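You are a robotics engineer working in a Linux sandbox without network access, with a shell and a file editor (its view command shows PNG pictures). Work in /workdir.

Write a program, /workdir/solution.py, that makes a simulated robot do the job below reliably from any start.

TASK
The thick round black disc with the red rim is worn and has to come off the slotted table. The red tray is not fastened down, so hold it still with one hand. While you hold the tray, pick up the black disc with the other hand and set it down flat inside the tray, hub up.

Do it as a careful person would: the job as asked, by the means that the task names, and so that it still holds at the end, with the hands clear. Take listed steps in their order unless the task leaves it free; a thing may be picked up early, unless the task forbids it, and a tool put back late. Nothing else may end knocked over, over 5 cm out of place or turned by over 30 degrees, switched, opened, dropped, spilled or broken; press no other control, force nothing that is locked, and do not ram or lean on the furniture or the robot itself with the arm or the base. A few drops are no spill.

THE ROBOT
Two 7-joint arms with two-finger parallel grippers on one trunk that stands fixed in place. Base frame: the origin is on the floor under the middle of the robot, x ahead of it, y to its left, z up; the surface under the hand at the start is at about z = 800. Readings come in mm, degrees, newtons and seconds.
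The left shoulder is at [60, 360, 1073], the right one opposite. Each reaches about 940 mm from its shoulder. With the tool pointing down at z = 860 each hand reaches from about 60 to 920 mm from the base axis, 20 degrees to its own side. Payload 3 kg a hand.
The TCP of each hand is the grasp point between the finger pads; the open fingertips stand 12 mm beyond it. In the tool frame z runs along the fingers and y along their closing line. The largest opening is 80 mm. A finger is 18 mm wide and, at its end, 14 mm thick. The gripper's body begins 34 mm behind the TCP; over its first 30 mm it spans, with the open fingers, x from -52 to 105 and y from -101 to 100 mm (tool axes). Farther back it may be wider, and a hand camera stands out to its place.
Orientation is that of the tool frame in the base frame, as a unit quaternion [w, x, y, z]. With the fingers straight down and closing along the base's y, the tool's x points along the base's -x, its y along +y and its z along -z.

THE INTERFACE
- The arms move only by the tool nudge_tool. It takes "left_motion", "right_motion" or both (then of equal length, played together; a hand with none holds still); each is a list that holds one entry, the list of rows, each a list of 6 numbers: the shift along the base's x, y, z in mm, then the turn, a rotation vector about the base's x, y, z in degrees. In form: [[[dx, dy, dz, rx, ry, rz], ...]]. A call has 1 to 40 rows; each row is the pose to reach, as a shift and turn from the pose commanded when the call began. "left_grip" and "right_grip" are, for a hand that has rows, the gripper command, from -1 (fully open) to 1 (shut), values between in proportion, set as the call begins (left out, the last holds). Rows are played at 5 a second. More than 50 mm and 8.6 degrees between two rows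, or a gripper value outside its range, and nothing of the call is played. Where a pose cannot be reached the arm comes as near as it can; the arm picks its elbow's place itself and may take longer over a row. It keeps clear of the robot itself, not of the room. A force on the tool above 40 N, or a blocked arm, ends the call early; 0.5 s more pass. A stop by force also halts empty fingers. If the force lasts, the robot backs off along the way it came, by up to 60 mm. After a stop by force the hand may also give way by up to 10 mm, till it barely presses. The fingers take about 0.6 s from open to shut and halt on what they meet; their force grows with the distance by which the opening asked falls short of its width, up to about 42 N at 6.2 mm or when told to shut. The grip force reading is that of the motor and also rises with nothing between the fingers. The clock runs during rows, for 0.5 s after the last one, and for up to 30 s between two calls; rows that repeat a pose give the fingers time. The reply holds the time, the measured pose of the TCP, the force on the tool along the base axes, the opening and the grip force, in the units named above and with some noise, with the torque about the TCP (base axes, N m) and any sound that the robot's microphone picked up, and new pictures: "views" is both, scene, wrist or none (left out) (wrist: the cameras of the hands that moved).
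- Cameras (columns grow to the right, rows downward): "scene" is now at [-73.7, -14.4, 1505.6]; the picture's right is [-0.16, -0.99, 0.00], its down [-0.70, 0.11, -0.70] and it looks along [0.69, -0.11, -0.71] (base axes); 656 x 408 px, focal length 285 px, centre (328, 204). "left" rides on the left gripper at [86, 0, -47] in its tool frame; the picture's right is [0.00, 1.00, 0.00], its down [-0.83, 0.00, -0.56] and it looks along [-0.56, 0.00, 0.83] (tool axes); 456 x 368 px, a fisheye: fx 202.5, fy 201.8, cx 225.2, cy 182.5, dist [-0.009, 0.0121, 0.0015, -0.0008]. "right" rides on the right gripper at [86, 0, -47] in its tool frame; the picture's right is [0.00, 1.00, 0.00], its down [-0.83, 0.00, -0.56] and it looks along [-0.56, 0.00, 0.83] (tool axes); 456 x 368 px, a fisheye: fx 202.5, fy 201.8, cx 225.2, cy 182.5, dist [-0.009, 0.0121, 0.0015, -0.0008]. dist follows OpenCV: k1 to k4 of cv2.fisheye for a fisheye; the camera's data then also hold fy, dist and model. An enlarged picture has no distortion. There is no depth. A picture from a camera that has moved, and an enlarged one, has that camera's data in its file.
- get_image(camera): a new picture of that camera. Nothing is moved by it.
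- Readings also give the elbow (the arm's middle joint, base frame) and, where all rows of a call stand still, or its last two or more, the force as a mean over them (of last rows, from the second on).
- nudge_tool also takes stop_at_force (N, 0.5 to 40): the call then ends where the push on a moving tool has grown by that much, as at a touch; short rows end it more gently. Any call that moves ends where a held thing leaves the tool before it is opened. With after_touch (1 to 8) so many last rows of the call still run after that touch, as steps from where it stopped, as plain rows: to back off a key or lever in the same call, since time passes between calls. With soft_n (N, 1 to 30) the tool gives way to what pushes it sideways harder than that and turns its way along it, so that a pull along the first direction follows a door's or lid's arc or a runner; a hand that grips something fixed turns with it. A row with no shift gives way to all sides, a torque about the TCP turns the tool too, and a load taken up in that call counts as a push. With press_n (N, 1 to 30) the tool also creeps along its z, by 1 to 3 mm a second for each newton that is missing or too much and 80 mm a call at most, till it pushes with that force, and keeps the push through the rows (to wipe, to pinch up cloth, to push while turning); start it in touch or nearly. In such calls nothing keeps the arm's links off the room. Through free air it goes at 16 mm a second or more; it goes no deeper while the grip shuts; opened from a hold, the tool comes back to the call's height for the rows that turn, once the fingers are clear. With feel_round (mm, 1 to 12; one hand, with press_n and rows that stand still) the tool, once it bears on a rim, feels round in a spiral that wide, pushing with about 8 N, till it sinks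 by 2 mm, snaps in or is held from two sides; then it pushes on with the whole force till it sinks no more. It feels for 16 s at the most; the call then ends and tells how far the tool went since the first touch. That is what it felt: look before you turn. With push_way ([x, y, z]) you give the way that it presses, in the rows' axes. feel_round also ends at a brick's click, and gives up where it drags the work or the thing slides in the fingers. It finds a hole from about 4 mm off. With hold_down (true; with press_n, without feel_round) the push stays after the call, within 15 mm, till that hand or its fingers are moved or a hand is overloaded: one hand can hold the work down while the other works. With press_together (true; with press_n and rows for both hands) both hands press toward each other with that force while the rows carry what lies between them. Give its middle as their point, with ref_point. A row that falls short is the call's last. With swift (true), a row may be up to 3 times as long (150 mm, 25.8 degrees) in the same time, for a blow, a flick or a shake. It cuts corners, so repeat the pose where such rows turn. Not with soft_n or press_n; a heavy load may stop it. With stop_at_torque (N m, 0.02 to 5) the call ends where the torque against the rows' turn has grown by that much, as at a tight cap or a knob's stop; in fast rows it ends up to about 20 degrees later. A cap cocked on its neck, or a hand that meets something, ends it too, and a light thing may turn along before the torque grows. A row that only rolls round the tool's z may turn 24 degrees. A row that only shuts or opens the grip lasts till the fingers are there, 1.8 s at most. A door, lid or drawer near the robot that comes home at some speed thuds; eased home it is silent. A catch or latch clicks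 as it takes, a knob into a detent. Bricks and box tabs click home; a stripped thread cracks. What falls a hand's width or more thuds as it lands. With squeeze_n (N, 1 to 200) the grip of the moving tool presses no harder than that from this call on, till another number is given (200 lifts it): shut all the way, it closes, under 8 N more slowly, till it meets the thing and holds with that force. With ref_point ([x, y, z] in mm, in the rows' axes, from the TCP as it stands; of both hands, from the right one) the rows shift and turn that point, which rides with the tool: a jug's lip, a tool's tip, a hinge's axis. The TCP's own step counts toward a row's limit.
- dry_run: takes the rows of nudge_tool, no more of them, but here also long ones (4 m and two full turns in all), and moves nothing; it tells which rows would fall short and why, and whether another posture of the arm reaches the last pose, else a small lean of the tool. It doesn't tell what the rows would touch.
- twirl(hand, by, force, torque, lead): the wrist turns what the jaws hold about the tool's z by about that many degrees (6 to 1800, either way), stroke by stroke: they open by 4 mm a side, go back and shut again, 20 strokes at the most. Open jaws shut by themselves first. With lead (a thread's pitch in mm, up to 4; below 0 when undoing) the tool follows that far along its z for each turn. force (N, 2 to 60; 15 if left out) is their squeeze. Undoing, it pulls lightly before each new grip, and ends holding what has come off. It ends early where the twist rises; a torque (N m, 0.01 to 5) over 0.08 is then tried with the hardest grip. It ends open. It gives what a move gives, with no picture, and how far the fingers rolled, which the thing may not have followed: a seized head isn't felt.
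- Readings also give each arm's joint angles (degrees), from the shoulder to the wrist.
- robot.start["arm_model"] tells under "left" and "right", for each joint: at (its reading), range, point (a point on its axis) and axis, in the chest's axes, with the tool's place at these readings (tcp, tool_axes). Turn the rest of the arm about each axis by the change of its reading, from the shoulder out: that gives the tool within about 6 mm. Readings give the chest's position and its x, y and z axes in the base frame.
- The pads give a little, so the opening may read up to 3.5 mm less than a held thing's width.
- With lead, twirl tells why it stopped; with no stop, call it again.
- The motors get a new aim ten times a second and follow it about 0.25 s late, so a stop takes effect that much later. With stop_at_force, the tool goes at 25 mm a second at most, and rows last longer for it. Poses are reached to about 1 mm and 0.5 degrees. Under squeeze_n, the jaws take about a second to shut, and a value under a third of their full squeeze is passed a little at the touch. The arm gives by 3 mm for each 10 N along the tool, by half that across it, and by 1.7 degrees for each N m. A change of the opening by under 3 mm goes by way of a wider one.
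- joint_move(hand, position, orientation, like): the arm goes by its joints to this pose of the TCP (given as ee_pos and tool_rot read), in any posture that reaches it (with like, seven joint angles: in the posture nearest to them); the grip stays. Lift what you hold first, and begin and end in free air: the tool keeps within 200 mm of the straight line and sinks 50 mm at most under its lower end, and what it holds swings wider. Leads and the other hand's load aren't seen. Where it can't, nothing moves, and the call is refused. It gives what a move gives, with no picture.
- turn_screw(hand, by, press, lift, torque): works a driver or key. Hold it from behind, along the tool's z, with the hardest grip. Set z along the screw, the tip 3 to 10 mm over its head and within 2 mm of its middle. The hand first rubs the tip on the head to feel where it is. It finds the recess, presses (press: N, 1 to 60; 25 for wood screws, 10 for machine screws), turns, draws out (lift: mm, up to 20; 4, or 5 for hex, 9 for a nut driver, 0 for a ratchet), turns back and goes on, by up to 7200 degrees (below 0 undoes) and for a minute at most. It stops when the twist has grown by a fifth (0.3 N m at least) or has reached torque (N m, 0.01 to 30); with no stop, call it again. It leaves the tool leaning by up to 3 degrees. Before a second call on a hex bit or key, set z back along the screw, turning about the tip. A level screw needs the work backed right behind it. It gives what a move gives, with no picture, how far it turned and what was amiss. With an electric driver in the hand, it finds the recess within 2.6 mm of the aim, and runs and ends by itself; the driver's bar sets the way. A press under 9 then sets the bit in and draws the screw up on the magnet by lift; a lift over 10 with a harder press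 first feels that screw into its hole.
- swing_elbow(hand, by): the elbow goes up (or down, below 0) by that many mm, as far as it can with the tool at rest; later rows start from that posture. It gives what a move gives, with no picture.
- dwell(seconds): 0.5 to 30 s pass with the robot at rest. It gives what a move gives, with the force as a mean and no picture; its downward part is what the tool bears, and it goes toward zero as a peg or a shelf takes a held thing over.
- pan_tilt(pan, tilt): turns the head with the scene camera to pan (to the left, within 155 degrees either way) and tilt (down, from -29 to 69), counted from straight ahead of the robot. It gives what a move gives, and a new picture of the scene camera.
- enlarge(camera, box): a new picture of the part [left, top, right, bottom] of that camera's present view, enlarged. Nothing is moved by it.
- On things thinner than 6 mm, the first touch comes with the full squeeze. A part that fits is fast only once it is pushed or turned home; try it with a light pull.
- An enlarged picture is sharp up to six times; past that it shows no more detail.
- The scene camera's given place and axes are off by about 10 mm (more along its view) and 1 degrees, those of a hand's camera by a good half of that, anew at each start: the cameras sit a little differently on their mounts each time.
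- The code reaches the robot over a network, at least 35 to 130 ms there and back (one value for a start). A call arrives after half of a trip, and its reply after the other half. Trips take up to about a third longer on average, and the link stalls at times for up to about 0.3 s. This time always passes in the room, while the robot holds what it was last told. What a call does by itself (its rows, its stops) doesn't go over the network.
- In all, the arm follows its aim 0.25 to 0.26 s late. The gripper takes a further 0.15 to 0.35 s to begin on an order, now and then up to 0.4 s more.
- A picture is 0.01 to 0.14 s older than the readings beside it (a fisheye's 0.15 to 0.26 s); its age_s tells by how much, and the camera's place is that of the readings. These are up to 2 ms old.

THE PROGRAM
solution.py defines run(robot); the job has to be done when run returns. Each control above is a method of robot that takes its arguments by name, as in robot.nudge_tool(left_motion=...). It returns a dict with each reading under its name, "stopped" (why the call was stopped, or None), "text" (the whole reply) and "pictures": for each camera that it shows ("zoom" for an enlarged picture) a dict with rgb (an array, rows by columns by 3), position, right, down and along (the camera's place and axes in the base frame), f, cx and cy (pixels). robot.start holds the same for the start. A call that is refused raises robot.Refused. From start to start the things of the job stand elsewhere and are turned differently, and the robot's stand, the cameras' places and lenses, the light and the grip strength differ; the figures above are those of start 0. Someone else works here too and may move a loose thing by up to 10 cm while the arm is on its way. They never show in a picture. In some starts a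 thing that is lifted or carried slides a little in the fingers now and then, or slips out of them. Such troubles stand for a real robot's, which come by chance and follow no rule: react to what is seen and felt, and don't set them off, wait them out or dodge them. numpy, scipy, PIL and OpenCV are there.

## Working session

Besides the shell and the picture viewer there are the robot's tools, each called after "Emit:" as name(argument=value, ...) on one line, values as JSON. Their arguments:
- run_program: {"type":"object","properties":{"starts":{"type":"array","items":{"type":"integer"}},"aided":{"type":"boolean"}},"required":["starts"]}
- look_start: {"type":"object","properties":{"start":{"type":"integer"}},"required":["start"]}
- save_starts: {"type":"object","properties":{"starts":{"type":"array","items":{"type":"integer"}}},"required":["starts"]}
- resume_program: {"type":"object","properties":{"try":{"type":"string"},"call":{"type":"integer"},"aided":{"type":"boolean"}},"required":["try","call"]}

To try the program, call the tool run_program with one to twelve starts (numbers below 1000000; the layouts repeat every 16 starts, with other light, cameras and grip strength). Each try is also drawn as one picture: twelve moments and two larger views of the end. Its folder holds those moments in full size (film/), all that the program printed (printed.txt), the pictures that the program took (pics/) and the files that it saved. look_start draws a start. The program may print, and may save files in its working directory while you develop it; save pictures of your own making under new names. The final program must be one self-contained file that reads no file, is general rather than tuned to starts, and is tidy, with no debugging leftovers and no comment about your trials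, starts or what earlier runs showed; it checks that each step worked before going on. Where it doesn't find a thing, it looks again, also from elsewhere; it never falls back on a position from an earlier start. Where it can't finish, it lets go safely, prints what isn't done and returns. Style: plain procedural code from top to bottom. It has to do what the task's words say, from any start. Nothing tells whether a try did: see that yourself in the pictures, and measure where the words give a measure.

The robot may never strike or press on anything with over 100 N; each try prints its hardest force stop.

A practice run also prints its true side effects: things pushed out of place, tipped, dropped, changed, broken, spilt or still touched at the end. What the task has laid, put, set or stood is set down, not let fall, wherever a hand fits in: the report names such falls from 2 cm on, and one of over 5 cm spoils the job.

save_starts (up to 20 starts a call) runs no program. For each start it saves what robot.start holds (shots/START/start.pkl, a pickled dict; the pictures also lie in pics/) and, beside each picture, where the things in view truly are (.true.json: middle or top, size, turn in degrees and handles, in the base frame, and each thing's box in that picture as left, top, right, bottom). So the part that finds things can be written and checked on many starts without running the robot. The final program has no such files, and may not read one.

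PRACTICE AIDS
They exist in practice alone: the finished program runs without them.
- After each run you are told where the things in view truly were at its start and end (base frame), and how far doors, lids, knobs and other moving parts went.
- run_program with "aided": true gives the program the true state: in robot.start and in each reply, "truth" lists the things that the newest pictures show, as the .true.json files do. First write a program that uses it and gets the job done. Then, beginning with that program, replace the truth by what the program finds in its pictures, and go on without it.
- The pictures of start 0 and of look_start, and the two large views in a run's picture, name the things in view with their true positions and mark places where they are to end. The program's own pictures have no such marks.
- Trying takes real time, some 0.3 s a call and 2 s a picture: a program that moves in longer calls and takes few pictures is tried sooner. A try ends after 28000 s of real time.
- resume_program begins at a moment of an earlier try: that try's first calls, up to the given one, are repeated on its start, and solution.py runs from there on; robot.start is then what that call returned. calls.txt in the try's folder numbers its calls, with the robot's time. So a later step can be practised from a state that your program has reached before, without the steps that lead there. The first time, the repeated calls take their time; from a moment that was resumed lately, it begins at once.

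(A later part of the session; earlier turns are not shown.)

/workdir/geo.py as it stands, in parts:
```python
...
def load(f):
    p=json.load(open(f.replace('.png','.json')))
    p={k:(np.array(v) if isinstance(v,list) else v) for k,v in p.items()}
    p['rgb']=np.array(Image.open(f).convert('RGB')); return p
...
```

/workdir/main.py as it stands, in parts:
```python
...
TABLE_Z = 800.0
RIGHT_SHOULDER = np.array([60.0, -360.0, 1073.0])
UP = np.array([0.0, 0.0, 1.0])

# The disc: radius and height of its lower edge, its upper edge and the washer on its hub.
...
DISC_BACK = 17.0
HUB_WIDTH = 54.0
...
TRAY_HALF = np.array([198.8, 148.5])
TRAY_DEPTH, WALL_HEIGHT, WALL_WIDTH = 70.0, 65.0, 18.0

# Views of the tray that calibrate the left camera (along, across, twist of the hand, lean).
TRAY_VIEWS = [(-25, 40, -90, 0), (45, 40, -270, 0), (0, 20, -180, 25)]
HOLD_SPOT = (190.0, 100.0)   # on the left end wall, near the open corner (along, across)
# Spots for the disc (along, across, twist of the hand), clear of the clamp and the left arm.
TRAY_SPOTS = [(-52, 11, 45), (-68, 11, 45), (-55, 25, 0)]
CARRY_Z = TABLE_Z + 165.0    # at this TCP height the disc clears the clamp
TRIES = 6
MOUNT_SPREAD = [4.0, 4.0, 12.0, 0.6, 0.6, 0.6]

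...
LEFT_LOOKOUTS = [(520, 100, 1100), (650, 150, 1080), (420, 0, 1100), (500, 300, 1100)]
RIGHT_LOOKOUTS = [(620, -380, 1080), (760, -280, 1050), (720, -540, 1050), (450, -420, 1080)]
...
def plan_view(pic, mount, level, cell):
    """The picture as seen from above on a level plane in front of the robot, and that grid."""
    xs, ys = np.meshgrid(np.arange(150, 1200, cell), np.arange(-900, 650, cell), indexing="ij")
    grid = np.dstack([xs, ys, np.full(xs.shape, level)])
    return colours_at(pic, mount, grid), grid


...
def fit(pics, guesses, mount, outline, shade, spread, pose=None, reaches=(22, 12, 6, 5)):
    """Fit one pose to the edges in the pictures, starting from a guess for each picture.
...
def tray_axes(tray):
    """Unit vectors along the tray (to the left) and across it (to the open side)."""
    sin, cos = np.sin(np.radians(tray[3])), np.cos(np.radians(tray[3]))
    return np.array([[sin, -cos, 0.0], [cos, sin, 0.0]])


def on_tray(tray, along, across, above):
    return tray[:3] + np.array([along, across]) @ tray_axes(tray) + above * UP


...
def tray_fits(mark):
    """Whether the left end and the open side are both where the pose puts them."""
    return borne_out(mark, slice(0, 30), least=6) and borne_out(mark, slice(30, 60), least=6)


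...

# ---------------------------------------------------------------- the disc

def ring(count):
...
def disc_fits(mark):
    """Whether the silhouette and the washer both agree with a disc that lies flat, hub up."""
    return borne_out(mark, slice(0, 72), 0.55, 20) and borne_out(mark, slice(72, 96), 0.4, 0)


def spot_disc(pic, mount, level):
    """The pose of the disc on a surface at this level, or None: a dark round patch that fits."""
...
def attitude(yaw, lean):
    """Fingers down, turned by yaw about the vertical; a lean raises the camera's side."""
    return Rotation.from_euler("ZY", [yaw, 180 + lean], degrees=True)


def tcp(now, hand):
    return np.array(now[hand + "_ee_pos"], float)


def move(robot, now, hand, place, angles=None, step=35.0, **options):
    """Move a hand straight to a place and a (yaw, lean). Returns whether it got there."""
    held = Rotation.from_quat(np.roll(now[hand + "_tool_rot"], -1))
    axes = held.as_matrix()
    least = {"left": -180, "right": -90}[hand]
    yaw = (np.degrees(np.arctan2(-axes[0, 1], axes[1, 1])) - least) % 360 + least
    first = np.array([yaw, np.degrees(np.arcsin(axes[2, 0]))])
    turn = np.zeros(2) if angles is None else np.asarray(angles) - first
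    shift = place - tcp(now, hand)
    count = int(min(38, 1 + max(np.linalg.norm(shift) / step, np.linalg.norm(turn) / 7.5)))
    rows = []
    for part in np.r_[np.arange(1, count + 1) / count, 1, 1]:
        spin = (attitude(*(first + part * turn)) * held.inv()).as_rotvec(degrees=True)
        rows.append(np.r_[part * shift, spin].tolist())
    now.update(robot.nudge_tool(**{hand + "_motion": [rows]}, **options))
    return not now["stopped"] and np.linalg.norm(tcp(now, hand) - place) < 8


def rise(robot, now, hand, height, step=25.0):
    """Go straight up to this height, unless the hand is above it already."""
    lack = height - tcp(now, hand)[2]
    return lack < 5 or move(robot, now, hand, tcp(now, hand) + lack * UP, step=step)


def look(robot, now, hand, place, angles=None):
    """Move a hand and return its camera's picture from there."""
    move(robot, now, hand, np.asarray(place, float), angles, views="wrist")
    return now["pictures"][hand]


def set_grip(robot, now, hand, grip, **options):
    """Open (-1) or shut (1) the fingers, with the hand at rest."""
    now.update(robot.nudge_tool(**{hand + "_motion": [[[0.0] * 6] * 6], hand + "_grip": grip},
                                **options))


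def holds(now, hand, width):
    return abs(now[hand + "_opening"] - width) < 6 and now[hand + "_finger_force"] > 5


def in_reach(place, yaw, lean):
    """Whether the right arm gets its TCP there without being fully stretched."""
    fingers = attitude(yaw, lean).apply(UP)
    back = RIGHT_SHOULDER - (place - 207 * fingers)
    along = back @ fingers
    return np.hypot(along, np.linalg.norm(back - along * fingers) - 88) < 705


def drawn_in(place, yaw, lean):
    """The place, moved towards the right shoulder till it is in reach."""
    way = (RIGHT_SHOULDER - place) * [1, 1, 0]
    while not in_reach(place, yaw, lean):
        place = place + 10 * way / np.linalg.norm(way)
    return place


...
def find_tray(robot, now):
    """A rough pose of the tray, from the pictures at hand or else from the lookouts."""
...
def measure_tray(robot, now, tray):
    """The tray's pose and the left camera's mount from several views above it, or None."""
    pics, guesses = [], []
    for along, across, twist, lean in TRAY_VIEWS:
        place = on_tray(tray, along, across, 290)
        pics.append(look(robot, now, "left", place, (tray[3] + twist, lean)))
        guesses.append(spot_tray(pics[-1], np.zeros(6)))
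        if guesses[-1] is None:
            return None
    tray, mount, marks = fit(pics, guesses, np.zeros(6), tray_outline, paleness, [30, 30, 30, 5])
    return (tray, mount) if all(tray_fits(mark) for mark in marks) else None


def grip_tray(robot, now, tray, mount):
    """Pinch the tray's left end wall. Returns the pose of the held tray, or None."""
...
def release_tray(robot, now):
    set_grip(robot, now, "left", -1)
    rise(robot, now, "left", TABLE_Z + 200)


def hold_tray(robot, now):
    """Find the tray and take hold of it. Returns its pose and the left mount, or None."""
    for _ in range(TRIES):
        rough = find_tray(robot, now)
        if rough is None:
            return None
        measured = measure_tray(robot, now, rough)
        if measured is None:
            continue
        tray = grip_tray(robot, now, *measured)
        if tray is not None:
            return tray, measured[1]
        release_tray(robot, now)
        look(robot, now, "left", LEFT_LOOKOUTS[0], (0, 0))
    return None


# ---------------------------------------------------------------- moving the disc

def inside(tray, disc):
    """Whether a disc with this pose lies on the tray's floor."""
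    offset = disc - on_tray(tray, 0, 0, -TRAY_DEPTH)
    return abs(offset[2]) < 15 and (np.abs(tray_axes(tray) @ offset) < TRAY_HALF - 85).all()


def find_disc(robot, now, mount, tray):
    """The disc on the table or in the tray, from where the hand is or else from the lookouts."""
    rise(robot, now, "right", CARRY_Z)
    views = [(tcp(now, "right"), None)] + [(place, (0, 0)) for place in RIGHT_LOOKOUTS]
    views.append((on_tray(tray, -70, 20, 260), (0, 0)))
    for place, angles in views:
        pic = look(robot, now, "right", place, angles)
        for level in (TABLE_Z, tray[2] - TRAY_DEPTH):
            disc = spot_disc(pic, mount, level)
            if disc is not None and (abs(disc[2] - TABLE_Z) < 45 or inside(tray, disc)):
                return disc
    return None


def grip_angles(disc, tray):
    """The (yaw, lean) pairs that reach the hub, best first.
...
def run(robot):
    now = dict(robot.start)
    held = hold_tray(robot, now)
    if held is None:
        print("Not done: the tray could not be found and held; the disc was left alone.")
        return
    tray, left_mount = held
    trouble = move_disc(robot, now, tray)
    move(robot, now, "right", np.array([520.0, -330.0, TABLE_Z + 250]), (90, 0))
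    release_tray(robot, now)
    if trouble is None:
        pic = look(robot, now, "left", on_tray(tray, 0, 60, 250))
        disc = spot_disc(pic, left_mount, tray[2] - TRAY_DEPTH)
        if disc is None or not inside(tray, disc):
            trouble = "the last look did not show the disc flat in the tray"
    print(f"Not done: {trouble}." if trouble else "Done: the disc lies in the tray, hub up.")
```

View /workdir/v_rt.png

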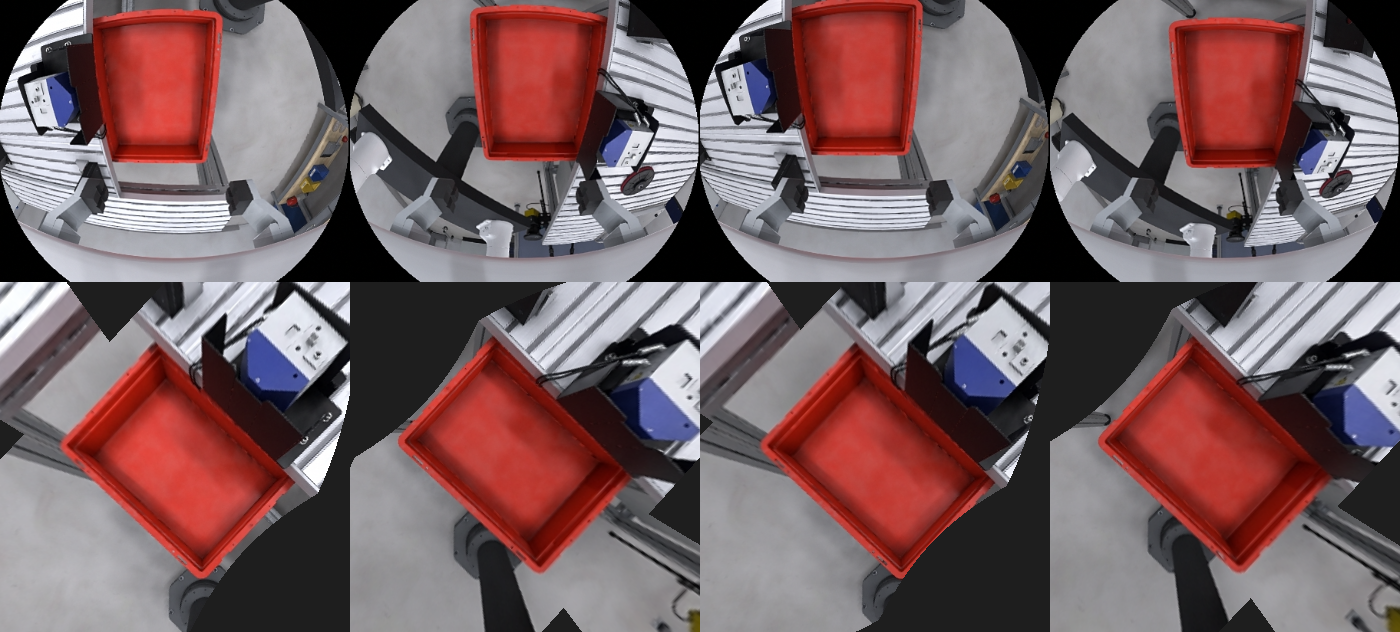

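```bash
cd /workdir && python3 - <<'E'
s=open('main_v1.py').read()

s=s.replace('''# Views of the tray that calibrate the left camera (along, across, twist of the hand, lean).
TRAY_VIEWS = [(-25, 40, -90, 0), (45, 40, -270, 0), (0, 20, -180, 25)]
HOLD_SPOT = (190.0, 100.0)   # on the left end wall, near the open corner (along, across)
# Spots for the disc (along, across, twist of the hand), clear of the clamp and the left arm.
TRAY_SPOTS = [(-52, 11, 45), (-68, 11, 45), (-55, 25, 0)]
CARRY_Z = TABLE_Z + 165.0    # at this TCP height the disc clears the clamp
TRIES = 6
''','''# The clamp at the table's edge: the height of its blue jaw and of its top, and the boxes that its
# body and its front plate fill, from the jaw (least and most along, least and most across).
JAW_Z, CLAMP_TOP = TABLE_Z + 70.0, TABLE_Z + 95.0
CLAMP_BOXES = [(-60, 65, -82, 42), (-108, 125, 0, 42)]
TABLE_EDGE = 32.0

# The underside of the gripper's body and its camera, as points in the tool frame.
HAND_POINTS = np.array([(x, y, -34.0) for x in (-45, 0, 35) for y in range(-100, 101, 25)]
                       + [(x, y, -34.0) for x in (70, 105) for y in (-30, 0, 30)])

# Views of the tray that calibrate the left camera (along, across, twist of the hand, lean).
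TRAY_VIEWS = [(-65, 40, -90, 0), (75, 40, -270, 0), (0, 20, -180, 25)]
HOLD_SPOT = (190.0, 100.0)   # on the left end wall, near the open corner (along, across)
TRAY_SPOTS = [(-52, 45), (-68, 45), (-55, 0)]   # for the disc (along, twist of the hand)
CARRY_Z = CLAMP_TOP + 70.0   # at this TCP height the disc clears the clamp
PARKING = np.array([520.0, -330.0, TABLE_Z + 250])
TRAY_TRIES, DISC_TRIES = 6, 16
''')

s=s.replace('''# ---------------------------------------------------------------- the disc
''','''def spot_jaw(pics, mount, tray):
    """The place of the clamp's blue jaw (along and across the tray), or None."""
    places = []
    for pic in pics:
        colours, grid = plan_view(pic, mount, JAW_Z, 4.0)
        blue = colours[..., 2] > 1.4 * colours[..., 0] + 10
        blue &= np.linalg.norm(grid - tray[:3], axis=2) < 380
        if blue.sum() > 150:
            places.append(np.median(grid[blue], axis=0))
    return np.mean(places, axis=0) if places else None


# ---------------------------------------------------------------- the disc
''').replace("The place of the clamp's blue jaw (along and across the tray), or None.","The place of the clamp's blue jaw, or None.")

a=s.index('def move(robot'); b=s.index('def rise(')
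s=s[:a]+'''def move(robot, now, hand, place, angles=None, step=35.0, via=(), **options):
    """Move a hand by straight legs to a place and a (yaw, lean). Returns whether it got there."""
    held = Rotation.from_quat(np.roll(now[hand + "_tool_rot"], -1))
    axes = held.as_matrix()
    least = LEAST_YAW[hand]
    yaw = (np.degrees(np.arctan2(-axes[0, 1], axes[1, 1])) - least) % 360 + least
    first = np.array([yaw, np.degrees(np.arcsin(axes[2, 0]))])
    turn = np.zeros(2) if angles is None else np.asarray(angles) - first
    corners = np.array([tcp(now, hand), *via, place]) - tcp(now, hand)
    way = np.r_[0, np.cumsum(np.linalg.norm(np.diff(corners, axis=0), axis=1))]
    count = int(min(38, 1 + max(way[-1] / step, np.linalg.norm(turn) / 7.5)))
    rows = []
    for part in np.r_[np.arange(1, count + 1) / count, 1, 1]:
        shift = [np.interp(part * way[-1], way, values) for values in corners.T]
        spin = (attitude(*(first + part * turn)) * held.inv()).as_rotvec(degrees=True)
        rows.append(np.r_[shift, spin].tolist())
    now.update(robot.nudge_tool(**{hand + "_motion": [rows]}, **options))
    return not now["stopped"] and np.linalg.norm(tcp(now, hand) - place) < 8


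'''+s[b:]
s=s.replace('''UP = np.array([0.0, 0.0, 1.0])
''','''LEAST_YAW = {"left": -180.0, "right": -90.0}   # each wrist turns through 360 degrees from here
UP = np.array([0.0, 0.0, 1.0])
''')
s=s.replace('''    while not in_reach(place, yaw, lean):
        place = place + 10 * way / np.linalg.norm(way)
    return place
''','''    for part in np.linspace(0, 0.5, 41):
        if in_reach(place + part * way, yaw, lean):
            break
    return place + part * way
''')

s=s.replace('''    """The tray's pose and the left camera's mount from several views above it, or None."""''',
'''    """The tray's pose, the clamp's jaw and the left camera's mount from several views, or None."""''')
s=s.replace('''    return (tray, mount) if all(tray_fits(mark) for mark in marks) else None
''','''    jaw = spot_jaw(pics, mount, tray)
    if jaw is None or not all(tray_fits(mark) for mark in marks):
        return None
    return tray, jaw, mount
''')
a=s.index('def hold_tray(')
s=s[:a]+'''def hold_tray(robot, now):
    """Find the tray and take hold of it. Returns what measure_tray does, or None."""
    for _ in range(TRAY_TRIES):
        rough = find_tray(robot, now)
        if rough is None:
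            return None
        measured = measure_tray(robot, now, rough)
        if measured is None:
            continue
        tray, jaw, mount = measured
        tray = grip_tray(robot, now, tray, mount)
        if tray is not None:
            return tray, jaw, mount
        release_tray(robot, now)
        look(robot, now, "left", LEFT_LOOKOUTS[0], (0, 0))
    return None


# ---------------------------------------------------------------- moving the disc

def at_height(place, height):
    return np.array([place[0], place[1], height])


def inside(tray, disc):
    """Whether a disc with this pose lies on the tray's floor."""
    offset = disc - on_tray(tray, 0, 0, -TRAY_DEPTH)
    return abs(offset[2]) < 15 and (np.abs(tray_axes(tray) @ offset) < TRAY_HALF - 85).all()


def room(tray, jaw, place, angles):
    """The gap between the right gripper's body at this TCP pose and the things around it."""
    points = place + attitude(*angles).apply(HAND_POINTS)
    along, across = tray_axes(tray) @ (points - tray[:3]).T
    jaw_along, jaw_across = tray_axes(tray) @ (jaw - tray[:3])
    gaps = [np.max([jaw_along + box[0] - along, along - jaw_along - box[1],
                    jaw_across + box[2] - across, across - jaw_across - box[3],
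                    points[:, 2] - CLAMP_TOP], axis=0) for box in CLAMP_BOXES]
    if place[2] < TABLE_Z:
        length, width = TRAY_HALF - WALL_WIDTH
        gaps += [across - jaw_across - TABLE_EDGE, length - np.abs(along), width - across,
                 np.maximum(HOLD_SPOT[0] - 110 - along, HOLD_SPOT[1] - 50 - across)]
    return np.min(gaps)


def grip_angles(disc, tray, jaw):
    """The (yaw, lean) pairs that reach the hub and leave room for the hand, best first."""
    hub, rated = disc + 30 * UP, []
    for twist in np.arange(-202.5, 113, 22.5):
        yaw = tray[3] + twist
        leans = [lean for lean in range(0, 41, 5)
                 if in_reach(hub, yaw, lean) and in_reach(hub + 45 * UP, yaw, lean)]
        if leans and LEAST_YAW["right"] + 10 < yaw < LEAST_YAW["right"] + 350:
            gap = room(tray, jaw, hub, (yaw, leans[0]))
            if gap > -5:
                rated.append((leans[0] - min(gap, 30) + abs(twist - 20) / 20, (yaw, leans[0])))
    return [angles for _, angles in sorted(rated)]


def find_disc(robot, now, mount, tray, jaw):
    """The disc, from where the hand is or else from the lookouts, or None.

    It lies on the table, or after a slip perhaps in the tray or on the clamp.
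    """
    views = [(tcp(now, "right"), None)] + [(place, (0, 0)) for place in RIGHT_LOOKOUTS]
    views.append((on_tray(tray, -70, 20, 260), (0, 0)))
    for place, angles in views:
        pic = look(robot, now, "right", place, angles)
        for level in (TABLE_Z, tray[2] - TRAY_DEPTH, CLAMP_TOP):
            disc = spot_disc(pic, mount, level)
            if disc is not None and (abs(disc[2] - TABLE_Z) < 45 or inside(tray, disc)
                                     or np.linalg.norm(disc - at_height(jaw, CLAMP_TOP)) < 100):
                return disc
    return None


def calibrate_right(robot, now, disc, angles):
    """The disc on the table and the right camera's mount, from two views, or None."""
    pics, guesses = [], []
    for view in ((angles[0] - 140 if angles[0] > 60 else angles[0] + 140, 0), angles):
        pics.append(look(robot, now, "right", drawn_in(at_height(disc, CARRY_Z), *view), view))
        disc = spot_disc(pics[-1], np.zeros(6), TABLE_Z)
        if disc is None:
            return None
        guesses.append(disc)
    disc, mount, marks = fit(pics, guesses, np.zeros(6), disc_outline, brightness, [30, 30, 2],
                             pose=at_height(disc, TABLE_Z))
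    return (disc, mount) if all(disc_fits(mark) for mark in marks) else None


def follow_disc(pic, mount, disc):
    """The disc's pose brought up to date, or None if it is no longer about there."""
    moved, _, marks = fit([pic], [disc], mount, disc_outline, brightness, [10, 10, 3],
                          reaches=(15, 8, 5))
    return moved if disc_fits(marks[0]) else None


def grip_disc(robot, now, disc, mount, angles, slack):
    """Take the disc by its hub, the fingertips down on its back or no more than slack above it.

    Returns "held", "blocked" or "missed".
    """
    above = drawn_in(at_height(disc, max(CARRY_Z, disc[2] + 100)), *angles)
    rise(robot, now, "right", above[2])
    move(robot, now, "right", above, angles, right_grip=-1)
    if not move(robot, now, "right", disc + 75 * UP, angles, stop_at_force=4, views="wrist"):
        return "blocked"
    disc = follow_disc(now["pictures"]["right"], mount, disc)
    if disc is None:
        return "missed"
    if not move(robot, now, "right", disc + 62 * UP, angles, stop_at_force=4):
        return "blocked"
    move(robot, now, "right", disc + 18 * UP, angles, step=3, stop_at_force=3, views="wrist")
    touch = tcp(now, "right")
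    disc = follow_disc(now["pictures"]["right"], mount, disc)
    if disc is None or np.linalg.norm((disc - touch)[:2]) > 6:
        return "missed"
    if touch[2] > disc[2] + DISC_BACK + 12 + angles[1] / 10 + slack:
        return "blocked"
    move(robot, now, "right", at_height(disc, touch[2] + 0.7), angles)
    set_grip(robot, now, "right", 1)
    return "held" if holds(now, "right", HUB_WIDTH) else "missed"


def set_down(robot, now, spot, angles):
    """Lower the held disc till it rests with the TCP at about this spot. True if it does."""
    if tcp(now, "right")[2] > spot[2] + 50 and \\
            not move(robot, now, "right", spot + 45 * UP, angles, step=30):
        return False
    move(robot, now, "right", spot - 20 * UP, angles, step=3, stop_at_force=5)
    return (bool(now["stopped"]) and holds(now, "right", HUB_WIDTH)
            and abs(tcp(now, "right")[2] - spot[2]) < 16)


def carry_to_tray(robot, now, tray, jaw, disc, angles):
    """Lift the disc, carry it over the clamp and set it on the tray's floor. True if it is there.

    If it slides in the fingers, or no spot in the tray can be reached, it is put back.
    """
    start, opening = tcp(now, "right"), now["right_opening"]
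    if inside(tray, disc):
        move(robot, now, "right", start + 15 * UP, angles, step=10)
        return holds(now, "right", HUB_WIDTH) and set_down(robot, now, start, angles)
    above = drawn_in(at_height(start, max(CARRY_Z, start[2] + 30)), *angles)
    lifted = at_height(start, min(above[2], start[2] + 80))
    move(robot, now, "right", above, angles, step=20, via=[lifted])
    front = tray_axes(tray)[1] @ (jaw - tray[:3]) + CLAMP_BOXES[0][3]
    across = (front + TRAY_HALF[1] - WALL_WIDTH) / 2 - 4
    via = [at_height(jaw - 20 * tray_axes(tray)[1], CARRY_Z)]
    if abs(now["right_opening"] - opening) < 0.6:
        for along, twist in TRAY_SPOTS:
            turned = (tray[3] + twist, angles[1])
            spot = on_tray(tray, along, across, start[2] - disc[2] - TRAY_DEPTH)
            if move(robot, now, "right", at_height(spot, CARRY_Z), turned, step=45, via=via) \\
                    and set_down(robot, now, spot, turned):
                return True
            if not holds(now, "right", HUB_WIDTH):
                return False
            rise(robot, now, "right", CARRY_Z)
            via = []
        move(robot, now, "right", above, angles)
    if holds(now, "right", HUB_WIDTH):
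        move(robot, now, "right", lifted, angles)
        set_down(robot, now, start, angles)
    return False


def release_disc(robot, now):
    """Open the right hand and go up; a disc that still hangs in it is first lowered to rest."""
    if holds(now, "right", HUB_WIDTH) and not now["stopped"]:
        move(robot, now, "right", at_height(tcp(now, "right"), TABLE_Z - 130), step=5,
             stop_at_force=5)
    set_grip(robot, now, "right", -1)
    rise(robot, now, "right", max(CARRY_Z, tcp(now, "right")[2] + 40))


def move_disc(robot, now, tray, jaw):
    """Get the disc into the held tray. Returns what went wrong, or None."""
    mount, placed, blocked, unseen = None, False, 0, 0
    for _ in range(DISC_TRIES):
        disc = find_disc(robot, now, np.zeros(6) if mount is None else mount, tray, jaw)
        unseen = unseen + 1 if disc is None else 0
        if unseen == 2:
            return "no disc lying flat and hub up was found"
        if disc is None:
            continue
        if placed and inside(tray, disc):
            return None
        if not holds(now, "left", WALL_WIDTH):
            return "the hold on the tray was lost"
        choices = grip_angles(disc, tray, jaw)
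        if inside(tray, disc) and (mount is None or blocked >= min(3, len(choices))):
            return "the disc fell into the tray and lies flat there, but was not set down"
        if not choices:
            return "the disc lies where the hand cannot get at it"
        angles = choices[blocked % len(choices)]
        if mount is None:
            measured = calibrate_right(robot, now, disc, angles)
            if measured is None:
                continue
            disc, mount = measured
        outcome = grip_disc(robot, now, disc, mount, angles, min(3 + 2 * blocked, 9))
        blocked = 0 if outcome == "held" else blocked + (outcome == "blocked")
        placed = outcome == "held" and carry_to_tray(robot, now, tray, jaw, disc, angles)
        if outcome == "held" and not holds(now, "right", HUB_WIDTH):
            print("The disc slipped out of the fingers.")
        release_disc(robot, now)
    return None if placed else "the disc could not be moved into the held tray"


def do_job(robot, now):
    """Returns what went wrong, or None."""
    held = hold_tray(robot, now)
    if held is None:
        return "the tray could not be found and held, so the disc was left alone"
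    tray, jaw, left_mount = held
    trouble = move_disc(robot, now, tray, jaw)
    move(robot, now, "right", PARKING, (90, 0))
    release_tray(robot, now)
    if trouble is not None:
        return trouble
    for along in (0, -60):
        pic = look(robot, now, "left", on_tray(tray, along, 60, 250))
        disc = spot_disc(pic, left_mount, tray[2] - TRAY_DEPTH)
        if disc is not None and inside(tray, disc):
            return None
    return "the last look did not show the disc flat in the tray"


def run(robot):
    now = dict(robot.start, stopped=None)
    try:
        trouble = do_job(robot, now)
    except robot.Refused as refusal:
        trouble = f"a move was refused ({refusal})"
        release_disc(robot, now)
        release_tray(robot, now)
    print(f"Not done: {trouble}." if trouble else "Done: the disc lies in the tray, hub up.")
'''
open('main.py','w').write(s)
E
cat > devwrap.py <<'E'


# ---- development wrapper
_run = run
_LOG = open("log.txt", "w")
def _log(*a):
    print(*a, file=_LOG, flush=True)
def _logged(name):
    f = globals()[name]
    def g(*a, **k):
        r = f(*a, **k)
        with np.printoptions(precision=1, suppress=True, linewidth=200):
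            if name == "fit":
                _log("     fit", a[3].__name__, r[0], r[1] if len(a[0]) > 1 else "", [(int(s[:-24].sum()), int(e[:-24].sum()), int(s[-24:].sum()), int(e[-24:].sum())) if len(s) == 96 else [(int(s[i:i+30].sum()), int(e[i:i+30].sum())) for i in (0, 30, 60)] for s, e in r[2]])
            elif name == "grip_angles":
                _log("==", name, np.array(r[:4]).tolist() if r else r)
            else:
                _log("==", name, r)
        return r
    globals()[name] = g
for _n in ("fit", "grip_disc", "set_down", "find_disc", "hold_tray", "grip_angles", "carry_to_tray", "measure_tray", "grip_tray"):
    _logged(_n)
def run(robot):
    class R:
        start = robot.start; Refused = robot.Refused; n = 0
        def __getattr__(self, name):
            def call(**k):
                r = getattr(robot, name)(**k); R.n += 1
                h = "left" if "left_motion" in k else "right"
                tr = [(o["centre"], o["tilt"]) for o in r.get("truth", []) if o["name"] == ("round black disc" if h == "right" else "red tray") and "centre" in o]
                ex = [l[:110] for l in r["text"].split("\n") if not l.startswith(("left_", "right_", "chest", "head", "t:")) and "allow" not in l]
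                _log(R.n, r["t"], h, r[h + "_ee_pos"], "F", r.get(h + "_mean force", r[h + "_force"]), "op", r[h + "_opening"], r[h + "_finger_force"], tr[:1] or "", ex or "")
                return r
            return call
    _run(R())
E
cat > t_grip.py <<'E'
import json, numpy as np
from main import *
for i in range(16):
    T={}
    for c in ['scene','left','right']:
        for o in json.load(open(f'shots/{i}/pics/000_{c}.true.json'))['things']:
            if 'centre' in o: T[o['name']]=o
    tray=np.array([*T['red tray']['centre'][:2],754,137.]); jaw=on_tray(tray,-48,-144,116)
    d=np.array([*T['round black disc']['centre'][:2],800])
    g=grip_angles(d,tray,jaw)
    print(i,[(a[0],a[1],round(room(tray,jaw,d+30*UP,a))) for a in np.array(g[:4]).tolist()],len(g))
for uv in [(-52,11),(0,0),(-100,40),(-40,-10),(-40,-40),(50,20),(-100,-30),(-213,-177)]:
    d=on_tray(tray,*uv,-70 if uv[1]>-100 else 46)
    g=grip_angles(d,tray,jaw)
    print(uv,[(a[0],a[1],round(room(tray,jaw,d+30*UP,a))) for a in np.array(g[:4]).tolist()],len(g))
E
python3 t_grip.py
```

```text
0 [(159.5, 0.0, 129), (137.0, 0.0, 135), (182.0, 0.0, 133), (114.5, 0.0, 143)] 15
1 [(137.0, 0.0, 42), (114.5, 0.0, 45), (92.0, 0.0, 37), (69.5, 0.0, 29)] 15
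2 [(159.5, 0.0, 84), (137.0, 0.0, 118), (182.0, 0.0, 92), (114.5, 0.0, 131)] 15
3 [(159.5, 0.0, 34), (137.0, 0.0, 69), (114.5, 0.0, 34), (2.0, 0.0, 19)] 15
4 [(137.0, 0.0, 43), (114.5, 0.0, 52), (92.0, 0.0, 55), (227.0, 0.0, 34)] 15
5 [(159.5, 0.0, 279), (137.0, 0.0, 314), (182.0, 0.0, 256), (114.5, 0.0, 279)] 15
6 [(159.5, 0.0, 117), (137.0, 0.0, 151), (182.0, 0.0, 94), (114.5, 0.0, 117)] 15
7 [(159.5, 0.0, 150), (137.0, 0.0, 185), (182.0, 0.0, 128), (114.5, 0.0, 160)] 15
8 [(137.0, 0.0, 49), (114.5, 0.0, 43), (92.0, 0.0, 27), (159.5, 0.0, 15)] 11
9 [(159.5, 0.0, 89), (137.0, 0.0, 124), (182.0, 0.0, 66), (114.5, 0.0, 98)] 15
10 [(159.5, 0.0, 129), (137.0, 0.0, 139), (182.0, 0.0, 133), (114.5, 0.0, 162)] 15
11 [(159.5, 0.0, 96), (137.0, 0.0, 102), (182.0, 0.0, 106), (114.5, 0.0, 92)] 15
12 [(159.5, 0.0, 58), (137.0, 0.0, 93), (182.0, 0.0, 36), (114.5, 0.0, 78)] 15
13 [(159.5, 0.0, 74), (137.0, 0.0, 97), (182.0, 0.0, 80), (114.5, 0.0, 88)] 15
14 [(159.5, 0.0, 177), (137.0, 0.0, 212), (182.0, 0.0, 155), (114.5, 0.0, 206)] 15
15 [(182.0, 30.0, 156), (159.5, 35.0, 176), (204.5, 35.0, 153)] 3
(-52, 11) [(182.0, 0.0, 17), (92.0, 0.0, 17), (227.0, 0.0, 13), (47.0, 0.0, 13)] 15
(0, 0) [(-43.0, 0.0, 15), (92.0, 0.0, 7), (182.0, 0.0, 4), (-65.5, 0.0, 12)] 11
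(-100, 40) [] 0
(-40, -10) [(-43.0, 0.0, 25), (-20.5, 0.0, 12), (-65.5, 0.0, 12), (182.0, 0.0, -3)] 5
(-40, -40) [(-43.0, 0.0, 17)] 1
(50, 20) [(114.5, 0.0, -2), (92.0, 0.0, -2), (69.5, 0.0, -2), (-43.0, 0.0, -5)] 4
(-100, -30) [] 0
(-213, -177) [(69.5, 0.0, 16), (47.0, 0.0, 12), (92.0, 0.0, 2), (227.0, 0.0, 0)] 8
```

```bash
cd /workdir && python3 - <<'E'
s=open('main.py').read()
s=s.replace('''    if holds(now, "right", HUB_WIDTH):
        move(robot, now, "right", lifted, angles)
        set_down(robot, now, start, angles)
    return False


def release_disc(robot, now):
    """Open the right hand and go up; a disc that still hangs in it is first lowered to rest."""
    if holds(now, "right", HUB_WIDTH) and not now["stopped"]:
        move(robot, now, "right", at_height(tcp(now, "right"), TABLE_Z - 130), step=5,
             stop_at_force=5)
    set_grip''','''    if holds(now, "right", HUB_WIDTH):
        move(robot, now, "right", at_height(start, min(lifted[2], start[2] + 45)), angles,
             via=[lifted])
    return False


def lower_disc(robot, now):
    """If the disc is still held, lower it till it rests on what is below."""
    if holds(now, "right", HUB_WIDTH):
        floor = TABLE_Z - 130 if tcp(now, "right")[2] < TABLE_Z else TABLE_Z
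        move(robot, now, "right", at_height(tcp(now, "right"), floor), step=3, stop_at_force=5)


def release_disc(robot, now):
    set_grip''')
s=s.replace('''        floor = TABLE_Z - 130 if tcp(now, "right")[2] < TABLE_Z else TABLE_Z
        move(robot, now, "right", at_height(tcp(now, "right"), floor), step=3, stop_at_force=5)
''','''        move(robot, now, "right", tcp(now, "right") - 60 * UP, step=3, stop_at_force=5)
''')
s=s.replace('''    """If the disc is still held, lower it till it rests on what is below."""
    if holds(now, "right", HUB_WIDTH):
        move(robot, now, "right", tcp(now, "right") - 60 * UP, step=3, stop_at_force=5)
''','''    """If the disc is still held, lower it till it rests on what is below."""
    while holds(now, "right", HUB_WIDTH) and tcp(now, "right")[2] > TABLE_Z - 100:
        if not move(robot, now, "right", tcp(now, "right") - 70 * UP, step=3, stop_at_force=5):
            break
''')
s=s.replace('''        if outcome == "held" and not holds(now, "right", HUB_WIDTH):
            print("The disc slipped out of the fingers.")
        release_disc''','''        if not placed:
            lower_disc(robot, now)
        if outcome == "held" and not holds(now, "right", HUB_WIDTH):
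            print("The disc slipped out of the fingers.")
        release_disc''')
s=s.replace('''        release_disc(robot, now)
        release_tray(robot, now)
    print''','''        lower_disc(robot, now)
        release_disc(robot, now)
        release_tray(robot, now)
    print''')
s=s.replace('now = dict(robot.start, stopped=None)','now = dict(robot.start)')
open('main.py','w').write(s)
E
cat main.py devwrap.py > solution.py; python3 -c "import main"; wc -l main.py
```

```text
651 main.py
```

Emit:
run_program(starts=[8,9,10,11,12,13,14,15], aided=true)

```text
start 8: the program ran to its end; ended at 122 s after 47 calls; force stops 0; side effects: none; picture: runs/010_start8/film.png
truly, at the start (base frame, mm): red tray middle [578.0, 52.0, 717.0], turned 137.0 degrees; round black disc middle [728.0, -257.0, 821.0], turned -165.0 degrees; red tray top [578.0, 52.0, 684.0], turned 137.0 degrees; blue clamp jaw middle [644.0, -78.0, 867.0], slid to 0.0 (shut 0.0, open 5.0)
truly, at the end (base frame, mm): red tray middle [579.0, 53.0, 717.0], turned 137.0 degrees; round black disc middle [538.0, 22.0, 705.0], turned -121.0 degrees; red tray top [579.0, 53.0, 684.0], turned 137.0 degrees; blue clamp jaw middle [644.0, -78.0, 867.0], slid to 0.0 (shut 0.0, open 5.0); grey stacking crate middle [579.0, 51.0, 570.0], turned 137.0 degrees
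truly, parts that move: blue clamp jaw slides from 0 (shut) to 5 (open) mm: 0 at the start, 0 to 0 on the way, 0 at the end
The disc slipped out of the fingers.
The disc slipped out of the fingers.
Done: the disc lies in the tray, hub up.

start 9: the program ran to its end; ended at 77 s after 27 calls; force stops 0; side effects: none; picture: runs/010_start9/film.png
truly, at the start (base frame, mm): red tray middle [614.0, 87.0, 717.0], turned 137.0 degrees; round black disc middle [802.0, -290.0, 821.0], turned 156.0 degrees; red tray top [614.0, 87.0, 684.0], turned 137.0 degrees; blue clamp jaw middle [679.0, -43.0, 867.0], slid to 0.0 (shut 0.0, open 5.0); worn sanding disc middle [802.0, -290.0, 800.0], turned -159.0 degrees
truly, at the end (base frame, mm): red tray middle [614.0, 88.0, 717.0], turned 137.0 degrees; round black disc middle [573.0, 57.0, 705.0], turned 178.0 degrees; red tray top [614.0, 88.0, 684.0], turned 137.0 degrees; blue clamp jaw middle [679.0, -43.0, 867.0], slid to 0.0 (shut 0.0, open 5.0); grey stacking crate middle [614.0, 87.0, 570.0], turned 137.0 degrees
truly, parts that move: blue clamp jaw slides from 0 (shut) to 5 (open) mm: 0 at the start, 0 to 0 on the way, 0 at the end; magazine lid turns from 0 (shut) to 97 (open) degrees: -0 at the start, -0 to -0 on the way, -0 at the end
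Done: the disc lies in the tray, hub up.

start 10: the program ran to its end; ended at 78 s after 27 calls; force stops 0; side effects: none; picture: runs/010_start10/film.png
truly, at the start (base frame, mm): red tray middle [614.0, 16.0, 717.0], turned 137.0 degrees; round black disc middle [701.0, -492.0, 821.0], turned -129.0 degrees; red tray top [614.0, 16.0, 684.0], turned 137.0 degrees; blue clamp jaw middle [679.0, -113.0, 867.0], slid to 0.0 (shut 0.0, open 5.0); worn sanding disc middle [701.0, -492.0, 800.0], turned -84.0 degrees
truly, at the end (base frame, mm): red tray middle [615.0, 19.0, 717.0], turned 137.0 degrees; round black disc middle [575.0, -14.0, 705.0], turned -107.0 degrees; red tray top [615.0, 19.0, 684.0], turned 137.0 degrees; blue clamp jaw middle [679.0, -113.0, 867.0], slid to 0.0 (shut 0.0, open 5.0); grey stacking crate middle [615.0, 17.0, 570.0], turned 137.0 degrees
truly, parts that move: blue clamp jaw slides from 0 (shut) to 5 (open) mm: 0 at the start, 0 to 0 on the way, 0 at the end
Done: the disc lies in the tray, hub up.

start 11: the program ran to its end; ended at 103 s after 37 calls; force stops 0; side effects: none; picture: runs/010_start11/film.png
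truly, at the start (base frame, mm): red tray middle [614.0, 16.0, 717.0], turned 137.0 degrees; round black disc middle [543.0, -407.0, 821.0], turned 139.0 degrees; red tray top [614.0, 16.0, 684.0], turned 137.0 degrees; worn sanding disc middle [543.0, -407.0, 800.0], turned -176.0 degrees; blue clamp jaw middle [679.0, -113.0, 867.0], slid to 0.0 (shut 0.0, open 5.0)
truly, at the end (base frame, mm): red tray middle [614.0, 16.0, 717.0], turned 137.0 degrees; round black disc middle [569.0, -14.0, 705.0], turned 171.0 degrees; red tray top [614.0, 16.0, 684.0], turned 137.0 degrees; blue clamp jaw middle [679.0, -113.0, 867.0], slid to 0.0 (shut 0.0, open 5.0); grey stacking crate middle [614.0, 16.0, 570.0], turned 137.0 degrees
truly, parts that move: blue clamp jaw slides from 0 (shut) to 5 (open) mm: 0 at the start, 0 to 0 on the way, 0 at the end
The disc slipped out of the fingers.
Done: the disc lies in the tray, hub up.

start 12: the program ran to its end; ended at 99 s after 37 calls; force stops 0; side effects: none; picture: runs/010_start12/film.png
truly, at the start (base frame, mm): red tray middle [614.0, 16.0, 717.0], turned 137.0 degrees; round black disc middle [781.0, -339.0, 821.0], turned -62.0 degrees; red tray top [614.0, 16.0, 684.0], turned 137.0 degrees; worn sanding disc middle [781.0, -339.0, 800.0], turned -17.0 degrees; blue clamp jaw middle [679.0, -113.0, 867.0], slid to 0.0 (shut 0.0, open 5.0)
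truly, at the end (base frame, mm): red tray middle [613.0, 16.0, 717.0], turned 137.0 degrees; round black disc middle [573.0, -15.0, 705.0], turned -37.0 degrees; red tray top [613.0, 16.0, 684.0], turned 137.0 degrees; blue clamp jaw middle [679.0, -113.0, 867.0], slid to 0.0 (shut 0.0, open 5.0); grey stacking crate middle [614.0, 16.0, 570.0], turned 137.0 degrees
truly, parts that move: blue clamp jaw slides from 0 (shut) to 5 (open) mm: 0 at the start, 0 to 0 on the way, 0 at the end
The disc slipped out of the fingers.
Done: the disc lies in the tray, hub up.

start 13: the program ran to its end; ended at 78 s after 27 calls; force stops 0; side effects: none; picture: runs/010_start13/film.png
truly, at the start (base frame, mm): red tray middle [684.0, 16.0, 717.0], turned 137.0 degrees; round black disc middle [691.0, -408.0, 821.0], turned 13.0 degrees; red tray top [684.0, 16.0, 684.0], turned 137.0 degrees; blue clamp jaw middle [750.0, -113.0, 867.0], slid to 0.0 (shut 0.0, open 5.0); worn sanding disc middle [691.0, -408.0, 800.0], turned 58.0 degrees
truly, at the end (base frame, mm): red tray middle [685.0, 17.0, 717.0], turned 137.0 degrees; round black disc middle [638.0, -14.0, 705.0], turned 36.0 degrees; red tray top [685.0, 17.0, 684.0], turned 137.0 degrees; blue clamp jaw middle [750.0, -113.0, 867.0], slid to 0.0 (shut 0.0, open 5.0); grey stacking crate middle [685.0, 16.0, 570.0], turned 137.0 degrees
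truly, parts that move: blue clamp jaw slides from 0 (shut) to 5 (open) mm: 0 at the start, 0 to 0 on the way, 0 at the end
Done: the disc lies in the tray, hub up.

start 14: the program ran to its end; ended at 77 s after 27 calls; force stops 0; side effects: none; picture: runs/010_start14/film.png
truly, at the start (base frame, mm): red tray middle [614.0, 16.0, 717.0], turned 137.0 degrees; round black disc middle [770.0, -525.0, 821.0], turned 6.0 degrees; red tray top [614.0, 16.0, 684.0], turned 137.0 degrees; blue clamp jaw middle [679.0, -113.0, 867.0], slid to 0.0 (shut 0.0, open 5.0); worn sanding disc middle [770.0, -525.0, 800.0], turned 51.0 degrees
truly, at the end (base frame, mm): red tray middle [612.0, 15.0, 717.0], turned 137.0 degrees; round black disc middle [567.0, -15.0, 705.0], turned 28.0 degrees; red tray top [612.0, 15.0, 684.0], turned 137.0 degrees; blue clamp jaw middle [679.0, -113.0, 867.0], slid to 0.0 (shut 0.0, open 5.0); grey stacking crate middle [614.0, 16.0, 570.0], turned 137.0 degrees
truly, parts that move: blue clamp jaw slides from 0 (shut) to 5 (open) mm: 0 at the start, 0 to 0 on the way, 0 at the end
Done: the disc lies in the tray, hub up.

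start 15: the program ran to its end; ended at 114 s after 57 calls; force stops 0; side effects: none; picture: runs/010_start15/film.png
truly, at the start (base frame, mm): red tray middle [614.0, 16.0, 717.0], turned 137.0 degrees; round black disc middle [936.0, -361.0, 821.0], turned 20.0 degrees; red tray top [614.0, 16.0, 684.0], turned 137.0 degrees; blue clamp jaw middle [679.0, -113.0, 867.0], slid to 0.0 (shut 0.0, open 5.0)
truly, at the end (base frame, mm): red tray middle [614.0, 17.0, 717.0], turned 137.0 degrees; round black disc middle [572.0, -15.0, 705.0], turned -7.0 degrees; red tray top [614.0, 17.0, 684.0], turned 137.0 degrees; blue clamp jaw middle [679.0, -113.0, 867.0], slid to 0.0 (shut 0.0, open 5.0); worn sanding disc middle [572.0, -15.0, 685.0], turned 38.0 degrees; grey stacking crate middle [614.0, 16.0, 570.0], turned 137.0 degrees
truly, parts that move: blue clamp jaw slides from 0 (shut) to 5 (open) mm: 0 at the start, 0 to 0 on the way, 0 at the end; magazine lid turns from 0 (shut) to 97 (open) degrees: -0 at the start, -0 to -0 on the way, -0 at the end
Done: the disc lies in the tray, hub up.
```

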